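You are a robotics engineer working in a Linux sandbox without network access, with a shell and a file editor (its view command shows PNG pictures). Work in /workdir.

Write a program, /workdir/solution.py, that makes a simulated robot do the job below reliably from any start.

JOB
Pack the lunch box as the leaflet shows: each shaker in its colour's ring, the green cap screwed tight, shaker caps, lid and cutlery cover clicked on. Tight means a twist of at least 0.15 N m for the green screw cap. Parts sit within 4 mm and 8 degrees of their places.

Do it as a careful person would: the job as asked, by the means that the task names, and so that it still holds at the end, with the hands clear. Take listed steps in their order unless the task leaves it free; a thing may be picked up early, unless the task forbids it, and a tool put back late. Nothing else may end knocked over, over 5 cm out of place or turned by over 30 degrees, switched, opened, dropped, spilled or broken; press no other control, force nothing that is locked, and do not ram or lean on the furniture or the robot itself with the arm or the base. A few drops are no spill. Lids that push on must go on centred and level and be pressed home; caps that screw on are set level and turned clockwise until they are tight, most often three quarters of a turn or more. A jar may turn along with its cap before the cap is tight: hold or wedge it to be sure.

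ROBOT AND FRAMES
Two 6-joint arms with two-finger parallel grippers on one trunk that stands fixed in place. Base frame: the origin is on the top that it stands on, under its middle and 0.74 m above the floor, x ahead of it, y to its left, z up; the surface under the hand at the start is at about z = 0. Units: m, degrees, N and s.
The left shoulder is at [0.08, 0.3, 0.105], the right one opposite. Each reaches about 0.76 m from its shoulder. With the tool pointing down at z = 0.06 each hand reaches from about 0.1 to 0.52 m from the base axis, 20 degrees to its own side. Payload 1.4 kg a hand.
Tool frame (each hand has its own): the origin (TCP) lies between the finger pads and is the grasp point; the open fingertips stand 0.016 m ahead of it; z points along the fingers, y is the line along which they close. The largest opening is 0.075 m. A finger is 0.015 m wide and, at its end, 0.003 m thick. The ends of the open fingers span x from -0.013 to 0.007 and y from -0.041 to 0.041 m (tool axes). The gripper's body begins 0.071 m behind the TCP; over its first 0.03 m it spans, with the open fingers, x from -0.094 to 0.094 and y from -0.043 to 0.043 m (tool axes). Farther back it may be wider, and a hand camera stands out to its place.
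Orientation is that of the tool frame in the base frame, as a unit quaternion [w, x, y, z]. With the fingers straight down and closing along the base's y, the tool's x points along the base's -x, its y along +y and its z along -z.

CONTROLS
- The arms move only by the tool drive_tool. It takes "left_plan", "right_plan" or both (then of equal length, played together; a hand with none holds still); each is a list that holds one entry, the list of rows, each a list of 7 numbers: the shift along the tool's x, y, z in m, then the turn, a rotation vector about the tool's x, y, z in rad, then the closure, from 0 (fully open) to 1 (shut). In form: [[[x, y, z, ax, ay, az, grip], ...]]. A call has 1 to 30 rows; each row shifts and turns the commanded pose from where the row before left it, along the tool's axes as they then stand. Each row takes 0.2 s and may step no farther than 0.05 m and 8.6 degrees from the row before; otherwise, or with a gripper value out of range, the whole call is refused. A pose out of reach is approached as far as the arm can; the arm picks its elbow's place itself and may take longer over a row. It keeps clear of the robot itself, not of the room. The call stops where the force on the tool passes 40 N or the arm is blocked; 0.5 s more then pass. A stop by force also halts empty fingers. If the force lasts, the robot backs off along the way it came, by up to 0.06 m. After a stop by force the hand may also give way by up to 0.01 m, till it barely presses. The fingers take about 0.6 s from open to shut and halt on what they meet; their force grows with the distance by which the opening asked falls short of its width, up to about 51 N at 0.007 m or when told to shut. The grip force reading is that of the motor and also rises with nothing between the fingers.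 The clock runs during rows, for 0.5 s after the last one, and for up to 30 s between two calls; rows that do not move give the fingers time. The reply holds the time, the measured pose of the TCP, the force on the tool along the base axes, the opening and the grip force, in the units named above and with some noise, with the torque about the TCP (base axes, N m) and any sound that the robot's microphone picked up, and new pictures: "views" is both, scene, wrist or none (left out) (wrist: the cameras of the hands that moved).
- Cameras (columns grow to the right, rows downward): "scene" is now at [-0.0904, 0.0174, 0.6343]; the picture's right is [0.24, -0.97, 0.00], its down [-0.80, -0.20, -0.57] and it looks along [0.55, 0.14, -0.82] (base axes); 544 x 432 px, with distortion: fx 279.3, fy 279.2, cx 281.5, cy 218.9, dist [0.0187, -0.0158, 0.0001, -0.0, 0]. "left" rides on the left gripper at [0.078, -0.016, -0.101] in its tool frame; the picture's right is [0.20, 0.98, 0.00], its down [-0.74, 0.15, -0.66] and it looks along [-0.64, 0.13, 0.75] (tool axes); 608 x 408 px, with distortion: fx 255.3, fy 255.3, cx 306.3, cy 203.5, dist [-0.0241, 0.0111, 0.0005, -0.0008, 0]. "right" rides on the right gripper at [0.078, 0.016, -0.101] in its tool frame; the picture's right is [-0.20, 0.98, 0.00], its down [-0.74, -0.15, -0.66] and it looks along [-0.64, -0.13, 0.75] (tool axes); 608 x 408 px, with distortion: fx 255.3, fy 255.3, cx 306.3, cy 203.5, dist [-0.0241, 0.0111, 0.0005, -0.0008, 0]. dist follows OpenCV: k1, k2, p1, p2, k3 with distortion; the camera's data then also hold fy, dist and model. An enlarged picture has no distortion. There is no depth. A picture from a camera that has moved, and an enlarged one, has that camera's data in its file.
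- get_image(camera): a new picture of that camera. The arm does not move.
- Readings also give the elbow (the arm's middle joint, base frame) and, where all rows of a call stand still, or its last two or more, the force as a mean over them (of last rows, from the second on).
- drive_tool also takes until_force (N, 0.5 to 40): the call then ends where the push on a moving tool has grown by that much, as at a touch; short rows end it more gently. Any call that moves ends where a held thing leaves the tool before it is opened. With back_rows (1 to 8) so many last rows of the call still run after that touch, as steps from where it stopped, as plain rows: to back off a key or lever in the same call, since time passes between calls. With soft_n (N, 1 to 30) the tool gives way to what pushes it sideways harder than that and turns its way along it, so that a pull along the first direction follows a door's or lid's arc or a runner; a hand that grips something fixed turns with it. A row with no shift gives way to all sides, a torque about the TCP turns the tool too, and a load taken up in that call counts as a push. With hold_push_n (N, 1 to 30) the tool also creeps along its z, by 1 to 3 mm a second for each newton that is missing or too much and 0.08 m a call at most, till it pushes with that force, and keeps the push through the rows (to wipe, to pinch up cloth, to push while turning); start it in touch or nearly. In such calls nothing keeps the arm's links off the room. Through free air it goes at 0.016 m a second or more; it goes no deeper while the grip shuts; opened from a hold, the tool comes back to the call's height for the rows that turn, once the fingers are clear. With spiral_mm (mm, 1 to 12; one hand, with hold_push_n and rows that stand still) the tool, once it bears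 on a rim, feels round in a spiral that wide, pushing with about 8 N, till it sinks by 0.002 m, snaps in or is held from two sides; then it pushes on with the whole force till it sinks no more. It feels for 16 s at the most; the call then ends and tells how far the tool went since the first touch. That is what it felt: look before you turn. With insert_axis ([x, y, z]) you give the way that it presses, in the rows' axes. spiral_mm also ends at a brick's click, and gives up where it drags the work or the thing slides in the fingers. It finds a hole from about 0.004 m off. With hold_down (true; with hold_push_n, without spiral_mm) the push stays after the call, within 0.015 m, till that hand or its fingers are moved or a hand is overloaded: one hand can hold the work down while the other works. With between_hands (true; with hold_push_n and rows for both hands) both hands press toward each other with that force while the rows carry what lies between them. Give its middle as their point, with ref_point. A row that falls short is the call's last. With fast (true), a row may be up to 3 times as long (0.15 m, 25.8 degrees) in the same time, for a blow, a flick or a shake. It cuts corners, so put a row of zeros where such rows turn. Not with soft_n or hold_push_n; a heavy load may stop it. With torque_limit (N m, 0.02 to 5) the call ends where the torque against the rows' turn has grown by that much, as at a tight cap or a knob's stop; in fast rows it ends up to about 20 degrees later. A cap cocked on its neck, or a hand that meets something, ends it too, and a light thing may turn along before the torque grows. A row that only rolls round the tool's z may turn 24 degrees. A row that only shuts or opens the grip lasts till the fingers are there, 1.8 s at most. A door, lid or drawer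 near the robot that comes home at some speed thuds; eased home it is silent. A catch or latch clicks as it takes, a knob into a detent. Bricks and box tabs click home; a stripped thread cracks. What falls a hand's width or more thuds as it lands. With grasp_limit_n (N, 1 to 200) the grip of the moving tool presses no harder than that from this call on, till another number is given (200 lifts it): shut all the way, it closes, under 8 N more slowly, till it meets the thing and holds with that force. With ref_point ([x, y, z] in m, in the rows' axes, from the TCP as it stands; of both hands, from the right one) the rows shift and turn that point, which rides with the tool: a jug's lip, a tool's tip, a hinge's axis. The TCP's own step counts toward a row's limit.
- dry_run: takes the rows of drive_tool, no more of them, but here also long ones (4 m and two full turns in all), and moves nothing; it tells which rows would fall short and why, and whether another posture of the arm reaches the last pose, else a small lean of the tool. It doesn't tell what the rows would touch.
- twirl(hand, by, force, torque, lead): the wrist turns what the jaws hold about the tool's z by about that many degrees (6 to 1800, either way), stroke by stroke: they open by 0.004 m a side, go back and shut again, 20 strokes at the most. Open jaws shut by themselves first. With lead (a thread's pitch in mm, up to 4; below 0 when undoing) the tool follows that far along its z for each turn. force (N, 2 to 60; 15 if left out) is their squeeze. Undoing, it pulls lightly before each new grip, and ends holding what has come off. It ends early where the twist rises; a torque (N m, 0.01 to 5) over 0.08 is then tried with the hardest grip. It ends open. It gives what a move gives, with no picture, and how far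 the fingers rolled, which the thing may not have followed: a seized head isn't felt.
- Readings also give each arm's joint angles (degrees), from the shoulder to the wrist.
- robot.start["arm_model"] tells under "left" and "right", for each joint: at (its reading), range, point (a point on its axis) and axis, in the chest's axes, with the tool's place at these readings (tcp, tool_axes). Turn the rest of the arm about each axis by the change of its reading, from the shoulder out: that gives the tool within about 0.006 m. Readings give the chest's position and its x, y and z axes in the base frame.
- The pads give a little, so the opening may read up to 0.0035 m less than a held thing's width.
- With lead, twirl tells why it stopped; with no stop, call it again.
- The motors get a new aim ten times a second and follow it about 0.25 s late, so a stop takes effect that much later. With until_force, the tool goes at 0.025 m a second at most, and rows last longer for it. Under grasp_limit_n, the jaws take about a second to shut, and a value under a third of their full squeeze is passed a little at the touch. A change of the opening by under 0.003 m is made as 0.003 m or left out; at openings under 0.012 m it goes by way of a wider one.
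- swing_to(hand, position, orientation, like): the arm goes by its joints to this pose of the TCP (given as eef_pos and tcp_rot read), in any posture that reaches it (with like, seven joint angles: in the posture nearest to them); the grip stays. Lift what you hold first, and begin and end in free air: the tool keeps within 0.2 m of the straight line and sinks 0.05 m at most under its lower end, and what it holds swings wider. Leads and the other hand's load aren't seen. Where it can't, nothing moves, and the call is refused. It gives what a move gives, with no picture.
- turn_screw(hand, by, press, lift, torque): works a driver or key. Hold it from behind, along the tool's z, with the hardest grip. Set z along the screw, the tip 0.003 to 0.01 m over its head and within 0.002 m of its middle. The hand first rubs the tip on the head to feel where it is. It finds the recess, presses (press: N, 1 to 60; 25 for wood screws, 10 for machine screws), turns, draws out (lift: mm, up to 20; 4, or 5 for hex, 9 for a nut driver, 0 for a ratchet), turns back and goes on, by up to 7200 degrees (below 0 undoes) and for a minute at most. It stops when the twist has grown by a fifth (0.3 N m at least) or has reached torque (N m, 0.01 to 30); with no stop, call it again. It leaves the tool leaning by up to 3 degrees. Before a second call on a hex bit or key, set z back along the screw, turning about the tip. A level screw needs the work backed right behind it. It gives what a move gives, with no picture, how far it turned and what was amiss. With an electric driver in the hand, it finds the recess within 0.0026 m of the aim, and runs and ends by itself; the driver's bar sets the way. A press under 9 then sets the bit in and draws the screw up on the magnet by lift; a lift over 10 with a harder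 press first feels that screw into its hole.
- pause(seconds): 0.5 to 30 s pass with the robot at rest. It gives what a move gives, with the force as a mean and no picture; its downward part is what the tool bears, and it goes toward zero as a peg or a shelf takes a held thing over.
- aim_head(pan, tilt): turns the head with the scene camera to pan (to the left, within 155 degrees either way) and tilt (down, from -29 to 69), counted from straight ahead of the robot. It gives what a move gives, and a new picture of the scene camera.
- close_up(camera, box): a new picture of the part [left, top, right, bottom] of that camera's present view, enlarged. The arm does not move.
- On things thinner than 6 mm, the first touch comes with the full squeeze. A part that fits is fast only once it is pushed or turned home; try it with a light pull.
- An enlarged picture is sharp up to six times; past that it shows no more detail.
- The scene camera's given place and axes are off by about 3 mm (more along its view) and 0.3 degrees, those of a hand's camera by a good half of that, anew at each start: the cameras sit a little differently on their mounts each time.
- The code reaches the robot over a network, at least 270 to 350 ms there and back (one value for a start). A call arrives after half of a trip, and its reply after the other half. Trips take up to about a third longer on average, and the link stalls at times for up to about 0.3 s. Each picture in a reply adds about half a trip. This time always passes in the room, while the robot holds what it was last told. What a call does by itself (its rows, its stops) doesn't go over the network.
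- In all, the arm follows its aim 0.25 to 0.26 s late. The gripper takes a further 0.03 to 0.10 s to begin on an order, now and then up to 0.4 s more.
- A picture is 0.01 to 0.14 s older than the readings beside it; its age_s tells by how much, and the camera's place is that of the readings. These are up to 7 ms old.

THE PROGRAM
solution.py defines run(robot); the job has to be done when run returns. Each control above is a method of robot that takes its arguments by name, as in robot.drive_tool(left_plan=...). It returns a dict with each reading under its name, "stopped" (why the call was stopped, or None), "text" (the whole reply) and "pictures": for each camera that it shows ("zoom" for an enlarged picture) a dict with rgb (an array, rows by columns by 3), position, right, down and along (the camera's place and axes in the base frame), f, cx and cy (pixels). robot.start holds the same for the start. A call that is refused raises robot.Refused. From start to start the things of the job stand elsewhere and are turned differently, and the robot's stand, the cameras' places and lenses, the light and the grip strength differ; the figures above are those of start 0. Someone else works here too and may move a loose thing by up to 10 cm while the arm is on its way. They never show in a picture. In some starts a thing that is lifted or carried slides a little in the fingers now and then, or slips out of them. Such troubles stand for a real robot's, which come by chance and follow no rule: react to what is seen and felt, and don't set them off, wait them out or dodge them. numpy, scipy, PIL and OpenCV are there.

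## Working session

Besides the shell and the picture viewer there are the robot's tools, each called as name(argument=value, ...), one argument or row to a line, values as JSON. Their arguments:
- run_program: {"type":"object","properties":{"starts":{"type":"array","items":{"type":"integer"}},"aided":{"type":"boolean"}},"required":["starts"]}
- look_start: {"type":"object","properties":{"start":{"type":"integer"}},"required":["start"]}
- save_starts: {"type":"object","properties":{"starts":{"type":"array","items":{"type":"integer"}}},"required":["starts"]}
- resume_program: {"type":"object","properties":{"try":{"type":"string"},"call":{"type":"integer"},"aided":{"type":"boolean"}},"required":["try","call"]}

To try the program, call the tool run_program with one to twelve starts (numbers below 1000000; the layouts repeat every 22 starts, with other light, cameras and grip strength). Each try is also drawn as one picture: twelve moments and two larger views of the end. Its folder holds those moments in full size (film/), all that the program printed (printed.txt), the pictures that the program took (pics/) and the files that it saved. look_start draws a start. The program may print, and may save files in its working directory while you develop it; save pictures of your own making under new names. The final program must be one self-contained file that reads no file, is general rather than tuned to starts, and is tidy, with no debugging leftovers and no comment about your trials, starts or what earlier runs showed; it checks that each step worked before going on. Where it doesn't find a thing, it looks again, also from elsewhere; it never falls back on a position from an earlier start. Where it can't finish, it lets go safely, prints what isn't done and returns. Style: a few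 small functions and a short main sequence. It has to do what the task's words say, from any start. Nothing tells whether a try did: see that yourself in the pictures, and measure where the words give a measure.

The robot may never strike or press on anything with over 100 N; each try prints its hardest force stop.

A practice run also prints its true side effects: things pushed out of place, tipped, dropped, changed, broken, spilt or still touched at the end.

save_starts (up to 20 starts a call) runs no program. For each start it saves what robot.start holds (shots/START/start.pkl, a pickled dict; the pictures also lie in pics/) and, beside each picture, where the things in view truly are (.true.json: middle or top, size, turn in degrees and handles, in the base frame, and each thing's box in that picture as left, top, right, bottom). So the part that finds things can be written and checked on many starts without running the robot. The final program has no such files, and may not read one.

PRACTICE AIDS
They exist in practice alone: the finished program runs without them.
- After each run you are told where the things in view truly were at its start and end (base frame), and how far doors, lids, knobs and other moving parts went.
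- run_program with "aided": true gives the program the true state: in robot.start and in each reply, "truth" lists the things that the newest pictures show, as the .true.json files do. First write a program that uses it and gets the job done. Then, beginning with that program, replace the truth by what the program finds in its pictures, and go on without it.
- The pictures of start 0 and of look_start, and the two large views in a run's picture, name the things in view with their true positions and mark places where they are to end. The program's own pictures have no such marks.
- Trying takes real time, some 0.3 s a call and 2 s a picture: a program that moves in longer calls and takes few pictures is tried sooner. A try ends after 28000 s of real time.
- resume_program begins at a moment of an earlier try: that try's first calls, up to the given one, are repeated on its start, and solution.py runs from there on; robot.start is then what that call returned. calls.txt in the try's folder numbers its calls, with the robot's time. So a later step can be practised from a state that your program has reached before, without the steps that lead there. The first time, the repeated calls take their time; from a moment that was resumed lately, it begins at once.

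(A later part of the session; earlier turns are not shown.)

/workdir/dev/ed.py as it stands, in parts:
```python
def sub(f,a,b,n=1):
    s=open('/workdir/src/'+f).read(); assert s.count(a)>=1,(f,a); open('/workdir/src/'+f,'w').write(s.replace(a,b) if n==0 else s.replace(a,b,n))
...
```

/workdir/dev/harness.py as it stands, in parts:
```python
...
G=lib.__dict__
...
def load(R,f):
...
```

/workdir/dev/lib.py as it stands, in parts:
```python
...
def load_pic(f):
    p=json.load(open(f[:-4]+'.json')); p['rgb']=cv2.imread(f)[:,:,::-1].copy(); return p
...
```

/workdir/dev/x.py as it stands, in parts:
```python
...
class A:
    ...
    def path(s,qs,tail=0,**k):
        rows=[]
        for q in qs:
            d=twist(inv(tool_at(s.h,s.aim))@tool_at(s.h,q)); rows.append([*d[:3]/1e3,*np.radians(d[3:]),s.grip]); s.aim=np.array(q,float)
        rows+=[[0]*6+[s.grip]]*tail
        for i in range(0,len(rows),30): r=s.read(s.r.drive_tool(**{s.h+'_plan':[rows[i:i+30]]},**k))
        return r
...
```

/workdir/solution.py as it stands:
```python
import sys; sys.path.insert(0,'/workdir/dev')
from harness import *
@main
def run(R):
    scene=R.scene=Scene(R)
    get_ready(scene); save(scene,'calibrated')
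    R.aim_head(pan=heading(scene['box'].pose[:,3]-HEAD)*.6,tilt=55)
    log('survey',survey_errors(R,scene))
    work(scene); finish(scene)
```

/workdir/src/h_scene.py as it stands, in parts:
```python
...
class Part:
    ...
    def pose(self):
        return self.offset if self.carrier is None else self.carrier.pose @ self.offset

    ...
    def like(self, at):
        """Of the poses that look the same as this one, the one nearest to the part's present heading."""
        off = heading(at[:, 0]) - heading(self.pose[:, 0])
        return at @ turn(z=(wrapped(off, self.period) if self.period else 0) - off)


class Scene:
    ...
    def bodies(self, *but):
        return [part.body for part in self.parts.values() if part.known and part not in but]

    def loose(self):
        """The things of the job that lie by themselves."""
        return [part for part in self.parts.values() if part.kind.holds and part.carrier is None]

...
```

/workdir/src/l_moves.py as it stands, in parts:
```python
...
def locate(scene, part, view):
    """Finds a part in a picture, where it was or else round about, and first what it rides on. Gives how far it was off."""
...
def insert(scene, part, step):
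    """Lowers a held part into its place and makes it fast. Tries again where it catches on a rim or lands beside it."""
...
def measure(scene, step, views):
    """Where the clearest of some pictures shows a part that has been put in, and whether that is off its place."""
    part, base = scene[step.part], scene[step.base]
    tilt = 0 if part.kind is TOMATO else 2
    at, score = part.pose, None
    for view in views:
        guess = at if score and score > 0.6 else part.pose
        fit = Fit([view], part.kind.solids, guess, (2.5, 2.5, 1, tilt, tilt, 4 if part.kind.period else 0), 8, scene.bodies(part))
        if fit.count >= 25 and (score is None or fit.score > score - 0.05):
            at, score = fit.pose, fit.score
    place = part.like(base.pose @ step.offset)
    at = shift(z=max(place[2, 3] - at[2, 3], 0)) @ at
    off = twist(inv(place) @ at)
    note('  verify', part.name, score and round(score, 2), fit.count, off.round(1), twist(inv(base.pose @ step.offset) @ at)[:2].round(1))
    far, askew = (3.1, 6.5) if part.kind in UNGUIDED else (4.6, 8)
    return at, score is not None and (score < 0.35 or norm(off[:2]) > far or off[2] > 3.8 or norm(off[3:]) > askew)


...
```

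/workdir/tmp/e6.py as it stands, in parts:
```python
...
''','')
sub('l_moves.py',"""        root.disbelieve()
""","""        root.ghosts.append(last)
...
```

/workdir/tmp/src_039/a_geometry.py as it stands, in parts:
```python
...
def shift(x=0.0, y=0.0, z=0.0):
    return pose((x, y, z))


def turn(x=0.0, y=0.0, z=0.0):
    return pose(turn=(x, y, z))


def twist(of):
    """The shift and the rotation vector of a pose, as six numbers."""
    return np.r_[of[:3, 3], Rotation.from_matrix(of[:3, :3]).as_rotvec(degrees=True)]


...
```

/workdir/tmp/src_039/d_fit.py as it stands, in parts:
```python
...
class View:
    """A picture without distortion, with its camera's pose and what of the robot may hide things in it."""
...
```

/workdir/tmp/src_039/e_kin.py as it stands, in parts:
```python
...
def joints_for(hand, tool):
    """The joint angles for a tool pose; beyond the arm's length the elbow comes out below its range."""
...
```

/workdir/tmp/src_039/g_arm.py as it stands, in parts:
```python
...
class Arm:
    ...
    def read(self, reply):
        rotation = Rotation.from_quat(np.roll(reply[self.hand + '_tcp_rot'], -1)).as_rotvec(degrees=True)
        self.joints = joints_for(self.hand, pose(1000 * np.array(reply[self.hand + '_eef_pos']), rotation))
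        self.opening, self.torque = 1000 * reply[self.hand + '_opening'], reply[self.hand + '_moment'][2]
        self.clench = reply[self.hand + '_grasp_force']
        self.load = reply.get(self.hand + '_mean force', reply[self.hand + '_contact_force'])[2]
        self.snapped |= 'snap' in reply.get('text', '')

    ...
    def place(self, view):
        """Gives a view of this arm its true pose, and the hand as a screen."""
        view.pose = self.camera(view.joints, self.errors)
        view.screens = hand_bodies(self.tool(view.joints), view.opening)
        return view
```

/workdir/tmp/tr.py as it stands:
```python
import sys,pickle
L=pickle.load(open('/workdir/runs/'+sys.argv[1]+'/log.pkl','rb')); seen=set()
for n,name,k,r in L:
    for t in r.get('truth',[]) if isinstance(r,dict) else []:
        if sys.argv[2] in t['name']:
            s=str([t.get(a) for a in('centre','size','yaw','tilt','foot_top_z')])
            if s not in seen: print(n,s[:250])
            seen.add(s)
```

```bash
cd /workdir; python3 tmp/tr.py 044_start221 "ice pack" | awk '$1>245 && $1<302' | cut -c1-130; grep -n -E "^ *(26[5-9]|27[0-4])\b" runs/044_start221/calls.txt | cut -c1-120; ls runs/044_start221/pics | grep -E "png" | sed -n 95,125p | tr '\n' ' '; cat dev/pic.py | head -20
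```

```text
246 [[0.337, 0.324, 0.034], [0.092, 0.046, 0.036], -87.0, 0, [0.016, 0.052]]
247 [[0.335, 0.324, 0.03], [0.092, 0.046, 0.036], -87.0, 0, [0.011, 0.048]]
248 [[0.336, 0.324, 0.026], [0.092, 0.046, 0.036], -87.0, 0, [0.008, 0.045]]
249 [[0.335, 0.324, 0.022], [0.092, 0.046, 0.036], -87.0, 0, [0.004, 0.041]]
250 [[0.335, 0.324, 0.022], [0.092, 0.046, 0.036], -87.0, 0, [0.004, 0.04]]
252 [[0.334, 0.324, 0.067], [0.092, 0.046, 0.036], -87.0, 1, [0.048, 0.085]]
253 [[0.338, 0.327, 0.072], [0.092, 0.046, 0.036], -87.0, 1, [0.053, 0.091]]
255 [[0.338, 0.327, 0.072], [0.092, 0.046, 0.036], -87.0, 1, [0.053, 0.09]]
256 [[0.338, 0.326, 0.07], [0.092, 0.046, 0.036], -87.0, 0, [0.052, 0.088]]
257 [[0.338, 0.326, 0.07], [0.092, 0.046, 0.036], -87.0, 0, [0.052, 0.089]]
258 [[0.337, 0.325, 0.042], [0.092, 0.046, 0.036], -87.0, 0, [0.024, 0.06]]
259 [[0.338, 0.325, 0.038], [0.092, 0.046, 0.036], -87.0, 0, [0.02, 0.056]]
260 [[0.337, 0.325, 0.034], [0.092, 0.046, 0.036], -87.0, 0, [0.015, 0.052]]
261 [[0.337, 0.325, 0.03], [0.092, 0.046, 0.036], -87.0, 0, [0.012, 0.048]]
262 [[0.337, 0.325, 0.026], [0.092, 0.046, 0.036], -87.0, 0, [0.008, 0.044]]
263 [[0.338, 0.325, 0.023], [0.092, 0.046, 0.036], -87.0, 0, [0.005, 0.041]]
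265 [[0.338, 0.325, 0.023], [0.092, 0.046, 0.036], -87.0, 0, [0.004, 0.041]]
266 [[0.338, 0.325, 0.022], [0.092, 0.046, 0.036], -87.0, 0, [0.004, 0.04]]
288 [[0.337, 0.325, 0.022], [0.092, 0.046, 0.036], -87.0, 0, [0.004, 0.04]]
289 [[0.333, 0.324, 0.065], [0.092, 0.046, 0.036], -87.0, 1, [0.046, 0.083]]
290 [[0.336, 0.324, 0.067], [0.092, 0.046, 0.036], 93.0, 2, [0.047, 0.087]]
291 [[0.336, 0.324, 0.065], [0.092, 0.046, 0.036], 93.0, 2, [0.046, 0.085]]
292 [[0.336, 0.324, 0.065], [0.092, 0.046, 0.036], 93.0, 2, [0.045, 0.084]]
294 [[0.336, 0.324, 0.07], [0.092, 0.046, 0.036], 93.0, 0, [0.051, 0.088]]
295 [[0.336, 0.324, 0.069], [0.092, 0.046, 0.036], 93.0, 0, [0.051, 0.087]]
296 [[0.336, 0.324, 0.041], [0.092, 0.046, 0.036], 93.0, 0, [0.023, 0.059]]
297 [[0.336, 0.324, 0.037], [0.092, 0.046, 0.036], 93.0, 0, [0.019, 0.055]]
298 [[0.336, 0.324, 0.033], [0.092, 0.046, 0.036], 93.0, 0, [0.015, 0.051]]
299 [[0.337, 0.324, 0.03], [0.092, 0.046, 0.036], 93.0, 0, [0.012, 0.048]]
300 [[0.337, 0.324, 0.027], [0.092, 0.046, 0.036], 93.0, 0, [0.008, 0.045]]
301 [[0.334, 0.324, 0.022], [0.092, 0.046, 0.036], 93.0, 0, [0.004, 0.04]]
265:265 598.5 s drive_tool
266:266 600.1 s drive_tool
267:267 602.8 s drive_tool
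268:268 605.2 s drive_tool
269:269 605.5 s get_image
270:270 606.0 s close_up
271:271 607.4 s swing_to
272:272 614.3 s drive_tool
273:273 615.7 s drive_tool
274:274 616.0 s get_image
401_left.png 405_left.png 407_zoom.png 420_left.png 421_zoom.png 435_left.png 439_left.png 441_zoom.png 453_left.png 454_zoom.png 468_left.png 471_left.png 473_zoom.png 485_left.png 486_zoom.png 501_left.png 505_left.png 507_zoom.png 521_left.png 522_zoom.png 537_left.png 540_left.png 542_zoom.png 554_left.png 555_zoom.png 568_left.png 571_left.png 574_zoom.png 586_left.png 587_zoom.png 608_right.png """pic.py RUN call...: the pictures taken at (or first after) these calls, side by side in tmp/a.png."""
import sys,pickle,glob,os; sys.path.insert(0,'/workdir/dev')
from mont import mont
run='/workdir/runs/'+sys.argv[1]; L=pickle.load(open(run+'/log.pkl','rb'))
P=[c for c in L if c[1] in('get_image','close_up','aim_head')]
F=sorted(glob.glob(run+'/pics/*.png'),key=lambda f:int(os.path.basename(f).split('_')[0]))[-len(P):]
K=[[i for i,c in enumerate(P) if c[0]>=int(n)][0] for n in sys.argv[2:]]
mont([F[k] for k in K],'/workdir/tmp/a.png',min(len(K),3),0.85,[P[k][0] for k in K])
```

```bash
cd /workdir; python3 dev/pic.py 044_start221 269 270; cp tmp/a.png tmp/b.png; python3 dev/pic.py 044_start210 280 281; python3 -c "
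import cv2,numpy as np
a,b=cv2.imread('tmp/b.png'),cv2.imread('tmp/a.png'); w=max(a.shape[1],b.shape[1]); p=lambda i:np.pad(i,((0,0),(0,w-i.shape[1]),(0,0)))
cv2.imwrite('tmp/a.png',np.vstack([p(a),p(b)]))"
```

```text
(no output)
```

View /workdir/tmp/a.png

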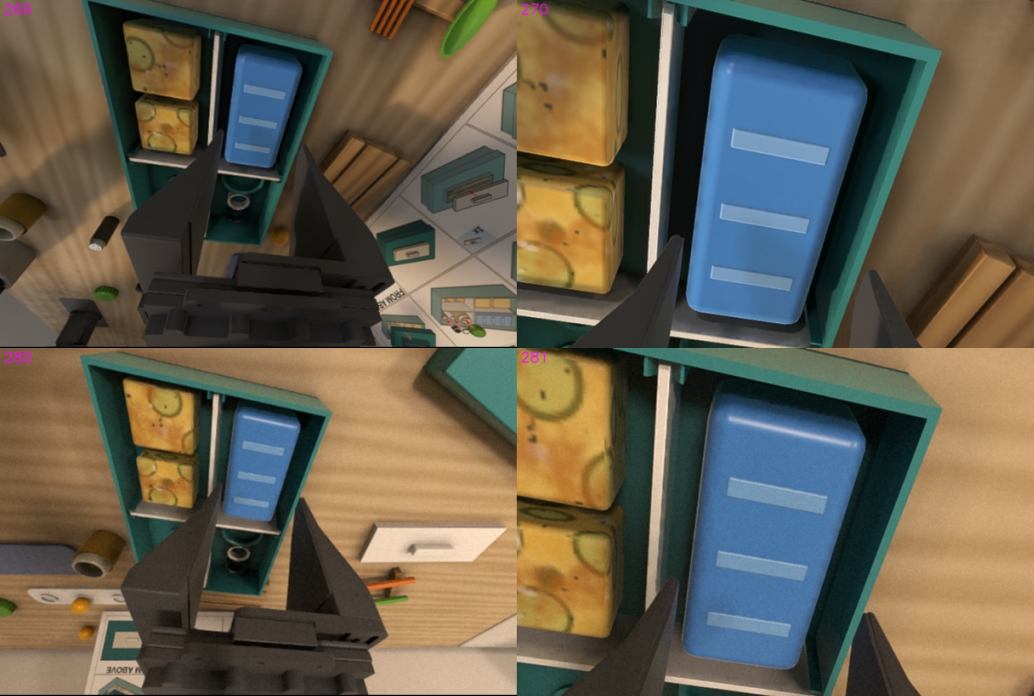

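```bash
cd /workdir/tmp/w; cat > ../ice.py <<'E'
import sys; sys.path.insert(0,'/workdir/dev')
from harness import *
import re
G['note']=lambda *a:0
def view_at(run,scene,call,arm):
    f=glob.glob('%s/pics/%03d_*.png'%(run,call))[0]
    v=View(load_pic(f)); arm.joints=v.joints=joints_for(arm.hand,v.pose@inv(arm.stated_mount)); v.opening=52; return arm.place(v)
for run,calls in(('044_start221',(269,270)),('044_start210',(280,281)),('044_start221',(323,324))):
    run='/workdir/runs/'+run; scene=load(None,run+'/ck_ice_pack.pkl'); part,box=scene['ice pack'],scene['box']; arm=scene.arms[0]
    part.put(part.like(box.pose@STEPS[4].offset),box)
    for c in calls:
        v=view_at(run,scene,c,arm)
        if c==calls[0]: locate(scene,box,v)
        for loose,span in(((2.5,2.5,1,2,2,4),8),((2.5,2.5,.3,.3,.3,4),8),((1.5,1.5,.3,.3,.3,2),4),((1.5,1.5,.3,.3,.3,2),3)):
            f=Fit([v],part.kind.solids,part.pose,loose,span,scene.bodies(part)); print(c,span,loose[3],round(f.score,2),f.count,twist(inv(part.pose)@f.pose).round(1))
E
python3 ../ice.py
```

```text
Traceback (most recent call last):
  File "/workdir/tmp/w/../ice.py", line 12, in <module>
    v=view_at(run,scene,c,arm)
  File "/workdir/tmp/w/../ice.py", line 6, in view_at
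    f=glob.glob('%s/pics/%03d_*.png'%(run,call))[0]
      ~~~~~~~~~~~~~~~~~~~~~~~~~~~~~~~~~~~~~~~~~~^^^
IndexError: list index out of range
```

```bash
cd /workdir/tmp/w; python3 - <<'E'
s=open('../ice.py').read()
s=s.replace("    f=glob.glob('%s/pics/%03d_*.png'%(run,call))[0]\n","""    P=[c[0] for c in pickle.load(open(run+'/log.pkl','rb')) if c[1] in('get_image','close_up','aim_head')]
    f=sorted(glob.glob(run+'/pics/*.png'),key=lambda f:int(os.path.basename(f).split('_')[0]))[-len(P):][P.index(call)]
""")
open('../ice.py','w').write(s)
E
python3 ../ice.py
```

```text
269 8 2 0.64 160 [5.2 0.5 0.2 0.2 2.4 0.6]
269 8 0.3 0.61 154 [ 5.7  0.4 -0.  -0.   0.1  0.3]
269 4 0.3 0.63 160 [ 0.4  0.4  0.1 -0.   0.   0.1]
269 3 0.3 0.63 160 [ 0.4  0.4  0.1 -0.   0.   0.1]
270 8 2 0.68 364 [0.2 0.6 0.8 0.3 0.6 0.1]
270 8 0.3 0.78 364 [ 0.5  0.5  0.3  0.  -0.   0.1]
270 4 0.3 0.7 364 [ 0.5  0.5  0.3  0.  -0.   0.1]
270 3 0.3 0.7 364 [ 0.5  0.5  0.3  0.  -0.   0.1]
280 8 2 0.86 160 [ 2.1 -0.5 -1.1  0.5  6.5  0.7]
280 8 0.3 0.82 160 [-1.1 -0.8  0.1  0.   0.  -0.1]
280 4 0.3 0.81 160 [-1.  -0.8  0.1  0.   0.  -0.1]
280 3 0.3 0.81 160 [-1.  -0.8  0.1  0.   0.  -0.1]
281 8 2 0.77 400 [ 0.9 -0.1 -0.7  0.7  3.6  0.6]
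281 8 0.3 0.85 364 [-0.6 -0.6  0.3  0.1 -0.  -0.1]
281 4 0.3 0.83 364 [-0.6 -0.6  0.3  0.1 -0.  -0.1]
281 3 0.3 0.83 364 [-0.6 -0.6  0.3  0.1 -0.  -0.1]
323 8 2 0.59 154 [ 5.  -1.5  0.3  0.3  2.   0.2]
323 8 0.3 0.61 154 [ 5.5 -1.6 -0.   0.   0.1 -0. ]
323 4 0.3 0.62 154 [ 0.2 -1.6  0.1  0.   0.  -0.1]
323 3 0.3 0.63 154 [ 0.2 -1.6  0.1  0.   0.  -0.1]
324 8 2 0.72 364 [ 0.6 -1.6  0.3 -0.1  2.1  0.2]
324 8 0.3 0.73 364 [ 0.4 -1.5  0.3  0.   0.  -0. ]
324 4 0.3 0.69 364 [ 0.3 -1.5  0.3  0.  -0.  -0. ]
324 3 0.3 0.69 364 [ 0.3 -1.5  0.3  0.  -0.  -0. ]
```

```bash
cd /workdir; python3 - <<'E'
import sys; sys.path.insert(0,'dev')
from ed import *
sub('l_moves.py',"""    tilt = 0 if part.kind is TOMATO else 2
    at, score = part.pose, None
""","""    loose = np.array([2.5, 2.5, 1, 2, 2, 4]) * (1, 1, 1, part.kind is not TOMATO, part.kind is not TOMATO, part.kind.period > 0)
    at, score = part.pose, None
""")
sub('l_moves.py',"""        fit = Fit([view], part.kind.solids, guess, (2.5, 2.5, 1, tilt, tilt, 4 if part.kind.period else 0), 8, scene.bodies(part))
""","""        flat, free = (Fit([view], part.kind.solids, guess, loose * (1, 1, play, play, play, 1), span, scene.bodies(part))
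                      for play, span in ((0.25, 4.5), (1, 8)))
        fit = free if free.score > flat.score + 0.07 else flat  # A shaded end can pass for a raised one.
""")
E
cd tmp/w; cat >> ../ice.py <<'E'
    G['note']=print; measure(scene,STEPS[4],[view_at(run,scene,c,arm) for c in calls]); measure(scene,STEPS[4],[view_at(run,scene,c,arm) for c in calls[:1]])
    for d in(shift(4,0,0),shift(-4,0,0),shift(0,4.5,0),shift(0,-4.5,0),shift(46,0,0)@turn(y=-7)@shift(-46,0,0),shift(-46,0,0)@turn(y=7)@shift(46,0,0)):
        b=box.pose; box.put(b@shift(-55.75,ROW,3.6)@inv(d)@shift(55.75,-ROW,-3.6)); print('   moved',twist(d).round(),end=''); print(measure(scene,STEPS[4],[view_at(run,scene,c,arm) for c in calls])[1]); box.put(b)
    G['note']=lambda *a:0
E
python3 ../ice.py | grep -A1 verify | cut -c1-150; cd /workdir;  sed -n '/--- white cap/,/checkpoint white/p' runs/044_start215/log.txt | grep -v blur | cut -c1-140|head -20;  sed -n '/--- lid/,/checkpoint lid/p' runs/044_start216/log.txt | grep -v "blur\|verify" | cut -c1-140
```

```text
  verify ice pack 0.71 364 [ 0.5  0.6  0.3  0.1 -0.   0.1] [0.5 0.6]
  verify ice pack 0.63 160 [ 0.4  0.4  0.1  0.  -0.   0.1] [0.4 0.4]
   moved [4. 0. 0. 0. 0. 0.]  verify ice pack 0.71 364 [ 4.5  0.6  0.3  0.1 -0.   0.1] [4.5 0.6]
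True
   moved [-4.  0.  0.  0.  0.  0.]  verify ice pack 0.64 364 [1.5 0.6 0.2 0.  0.4 0.2] [1.5 0.6]
False
   moved [0. 4. 0. 0. 0. 0.]  verify ice pack 0.72 364 [ 0.5  5.1  0.3  0.  -0.   0.1] [0.5 5.1]
True
   moved [ 0. -4.  0.  0.  0.  0.]  verify ice pack 0.72 364 [ 3.6 -3.5 -0.   0.2  8.3  1.2] [ 3.6 -3.5]
True
   moved [ 0.  0. -6.  0. -7.  0.]  verify ice pack 0.74 326 [-3.   0.4 -0.3 -0.3  0.6 -0.2] [-3.   0.4]
False
   moved [-0.  0. -6.  0.  7.  0.]  verify ice pack 0.71 360 [ 6.5  0.1  0.4 -0.9 -1.3  0.4] [6.5 0.1]
True
--
  verify ice pack 0.83 364 [-0.6 -0.5  0.3  0.2 -0.  -0.1] [-0.6 -0.5]
  verify ice pack 0.81 160 [-1.1 -0.8  0.1  0.1  0.  -0.1] [-1.1 -0.8]
   moved [4. 0. 0. 0. 0. 0.]  verify ice pack 0.83 364 [ 3.4 -0.5  0.3  0.2 -0.  -0.1] [ 3.4 -0.5]
True
   moved [-4.  0.  0.  0.  0.  0.]  verify ice pack 0.98 304 [-4.6 -0.5  0.3  0.3 -0.  -0.1] [-4.6 -0.5]
True
   moved [0. 4. 0. 0. 0. 0.]  verify ice pack 0.83 364 [-0.6  4.   0.3  0.2 -0.  -0.1] [-0.6  4. ]
True
   moved [ 0. -4.  0.  0.  0.  0.]  verify ice pack 0.83 364 [-0.6 -5.   0.3  0.3 -0.  -0.1] [-0.6 -5. ]
True
   moved [ 0.  0. -6.  0. -7.  0.]  verify ice pack 1.0 298 [-1.5 -0.6 -0.2  0.2 -5.9 -0. ] [-1.5 -0.6]
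False
   moved [-0.  0. -6.  0.  7.  0.]  verify ice pack 0.69 400 [ 4.5 -1.9 -0.5 -1.2  1.8 -0.6] [ 4.5 -1.9]
True
--
  verify ice pack 0.69 364 [ 0.3 -1.5  0.3  0.1 -0.1 -0. ] [ 0.3 -1.5]
  verify ice pack 0.62 154 [ 0.2 -1.6  0.1  0.  -0.  -0.1] [ 0.2 -1.6]
   moved [4. 0. 0. 0. 0. 0.]  verify ice pack 0.69 364 [ 4.3 -1.5  0.3  0.1 -0.  -0. ] [ 4.3 -1.5]
True
   moved [-4.  0.  0.  0.  0.  0.]  verify ice pack 0.84 324 [-3.7 -1.5  0.3  0.  -0.1 -0. ] [-3.7 -1.5]
True
   moved [0. 4. 0. 0. 0. 0.]  verify ice pack 0.7 364 [ 0.3  3.   0.3  0.  -0.1 -0. ] [0.3 3. ]
False
   moved [ 0. -4.  0.  0.  0.  0.]  verify ice pack 0.75 364 [ 0.5 -5.9  0.4  0.3  1.6  0.2] [ 0.5 -5.9]
True
   moved [ 0.  0. -6.  0. -7.  0.]  verify ice pack 0.86 298 [-1.4 -1.6 -0.2  0.1 -3.9 -0. ] [-1.4 -1.6]
False
   moved [-0.  0. -6.  0.  7.  0.]  verify ice pack 0.56 364 [ 3.2 -2.9 -0.4 -2.   3.4 -0.6] [ 3.2 -2.9]
True
--- white cap # 526
plan white cap 19.8 ('right', 45.0) [240.  20.   0.] 11.4 0.3
  locate white cap 0.76 95 [ 1.7  3.1 -5.3 -0.   0.  -0. ]
  locate white cap 0.92 388 [ 3.4  3.  -2.   0.  -0.  -0. ]

Trouble: the right hand cannot get there with the white cap
--- white cap # 536

Trouble: no hand can get at the white cap
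--- white cap # 536
plan white cap 20.3 ('left', 45.0) [280. 100.   0.] 11.9 0.3
  locate white cap 0.97 93 [ 1.5  2.  -1.5 -1.1 -1.1 -0. ]
  locate white cap 0.93 385 [-0.8  0.4  0.5 -0.1  0.2 -0. ]
    settle 0 1.1 [-0.1  0.1 -0. ]
  grasp white cap [-0.4  0.3 -0.6 -0.2 -0.2 -0.1] opening 22.5 23.8 53.2
  in hand white cap 0.76 269 [-0.3  0.5 -0.3  0.  -0.  -0. ]
    settle 0 1.6 [0.  0.1 0.6]
plan white cap 0.3 ('left', 0.0) None 0.0 0.3
  locate white cap 0.91 80 [ 0.4 -0.3 -0.4 -0.  -0.  -0. ]
  locate white cap 0.97 384 [-0.4  0.2  1.2 -0.  -0.   0. ]
--- lid # 676
  wide box 0.7 0.8 [ 2.8 -8.3  5.7  0.1  0.3 -0.7]
  locate box 0.7 648 [ 1.4 -5.8  2.   0.3  0.2 -0.8]
plan lid 0.2 ('left', 0.0) None 0.0 0.2
  locate box 0.83 493 [-0.9 -0.5 -0.4  0.  -0.  -0.2]
  locate lid 0.89 875 [0.5 0.5 0.7 0.2 0.  0. ]
  locate lid 0.89 890 [-0.5  0.1  0.1  0.1  0.   0.1]
    settle 0 1.1 [-0.4  0.1  0.4]
  grasp lid [-0.5 -0.4  0.3 -0.  -0.1  0.2] opening 55.6 55.5 47.9
  side view 1.88 [ 45. -54.  15.  -0.  -0.  40.]
  in hand lid 0.8 857 [ 0.1 -0.   0.  -0.5  0.1 -0. ]
  locate box 0.87 197 [ 0.  -0.3 -0.8  0.   0.1 -0. ]
    settle 0 6.3 [ 0.5  0.7 -5.6]
  press 8 [-0.1  0.3  4.7  0.2  0.1  0.1] 15.3
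#723 the left tool went since the first touch: [-0.0018, -0.0006, 0.0012]
  felt [-0.1  0.3  7.2  2.5  1.4  0.3]
  press 8 [ 0.8 -0.4  6.5  2.4  1.2  0.3] 6.0
  caught [ 0.8 -0.4  6.5  2.4  1.2  0.3]
  side view 1.88 [ 45. -54.  15.  -0.  -0.  40.]
  in hand lid 0.81 867 [-0.4 -0.1  5.7  0.7 -1.4  0.1]
  locate box 0.89 203 [ 0.1 -0.6 -0.8 -0.   0.1  0. ]
    settle 0 0.6 [ 0.3  0.3 -0.5]
  press 8 [ 0.2 -0.  -0.8 -0.1 -0.1  0.1] 9.2
  press 14 [ 0.9 -0.6 -1.4 -0.2 -0.2  0.1] 14.7
  press 20 [ 1.3 -1.  -2.1 -0.4 -0.2  0.1] 20.1
#743 heard: snap
  press 26 [ 0.4 -2.5 -4.7 -0.8  0.   0.1] 25.2
  down [ 0.4 -2.5 -4.7 -0.8  0.   0.1] [ 0.4 -2.5 -4.7]
  TRUE [-304.8  -68.7    0.   126. ] tilt 0 top 39 stale
== checkpoint lid call 746 t 1660.3 cpu 60
```

```bash
cd /workdir; cat dev/build.py; python3 dev/build.py; wc solution.py; head -40 solution.py; grep -n "note\|mark(\|keep(" solution.py; awk 'length>140' solution.py | wc -l
```

```text
"""Joins src into one self-contained solution.py without the development notes."""
import glob,re,sys
parts=[]
for f in sorted(glob.glob('/workdir/src/*.py')):
    parts.append(''.join(l for l in open(f) if not re.match(r'\s*(note\(|scene\.robot\.(keep|mark)\()',l)).strip('\n'))
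s='\n\n\n'.join(parts)+'\n'; compile(s,'solution.py','exec')
assert not re.search(r'note\(|robot\.(last|n\b|keep|mark)|open\(',s)
open(sys.argv[1] if len(sys.argv)>1 else '/workdir/solution.py','w').write(s); print(len(s.splitlines()),'lines')
2099 lines
  2099  13982 107371 solution.py
"""Packs the lunch box as its leaflet shows. Lengths are in mm, angles in degrees; a pose is a 4 x 4 matrix."""
from collections import namedtuple
from contextlib import suppress
from copy import copy
from functools import cached_property, lru_cache
from itertools import product

import cv2
import numpy as np
from numpy.linalg import inv, norm
from scipy.optimize import least_squares
from scipy.spatial import ConvexHull
from scipy.spatial.distance import cdist
from scipy.spatial.transform import Rotation

cv2.setNumThreads(1)


# ---------------------------------------------------------------- poses

def pose(shift=(0, 0, 0), turn=(0, 0, 0)):
    """The pose with this shift and this rotation vector."""
    result = np.eye(4)
    result[:3, :3] = cv2.Rodrigues(np.radians(np.asarray(turn, float)))[0]
    result[:3, 3] = shift
    return result


def shift(x=0.0, y=0.0, z=0.0):
    return pose((x, y, z))


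def turn(x=0.0, y=0.0, z=0.0):
    return pose(turn=(x, y, z))


def twist(of):
    """The shift and the rotation vector of a pose, as six numbers."""
    return np.r_[of[:3, 3], Rotation.from_matrix(of[:3, :3]).as_rotvec(degrees=True)]

4
```

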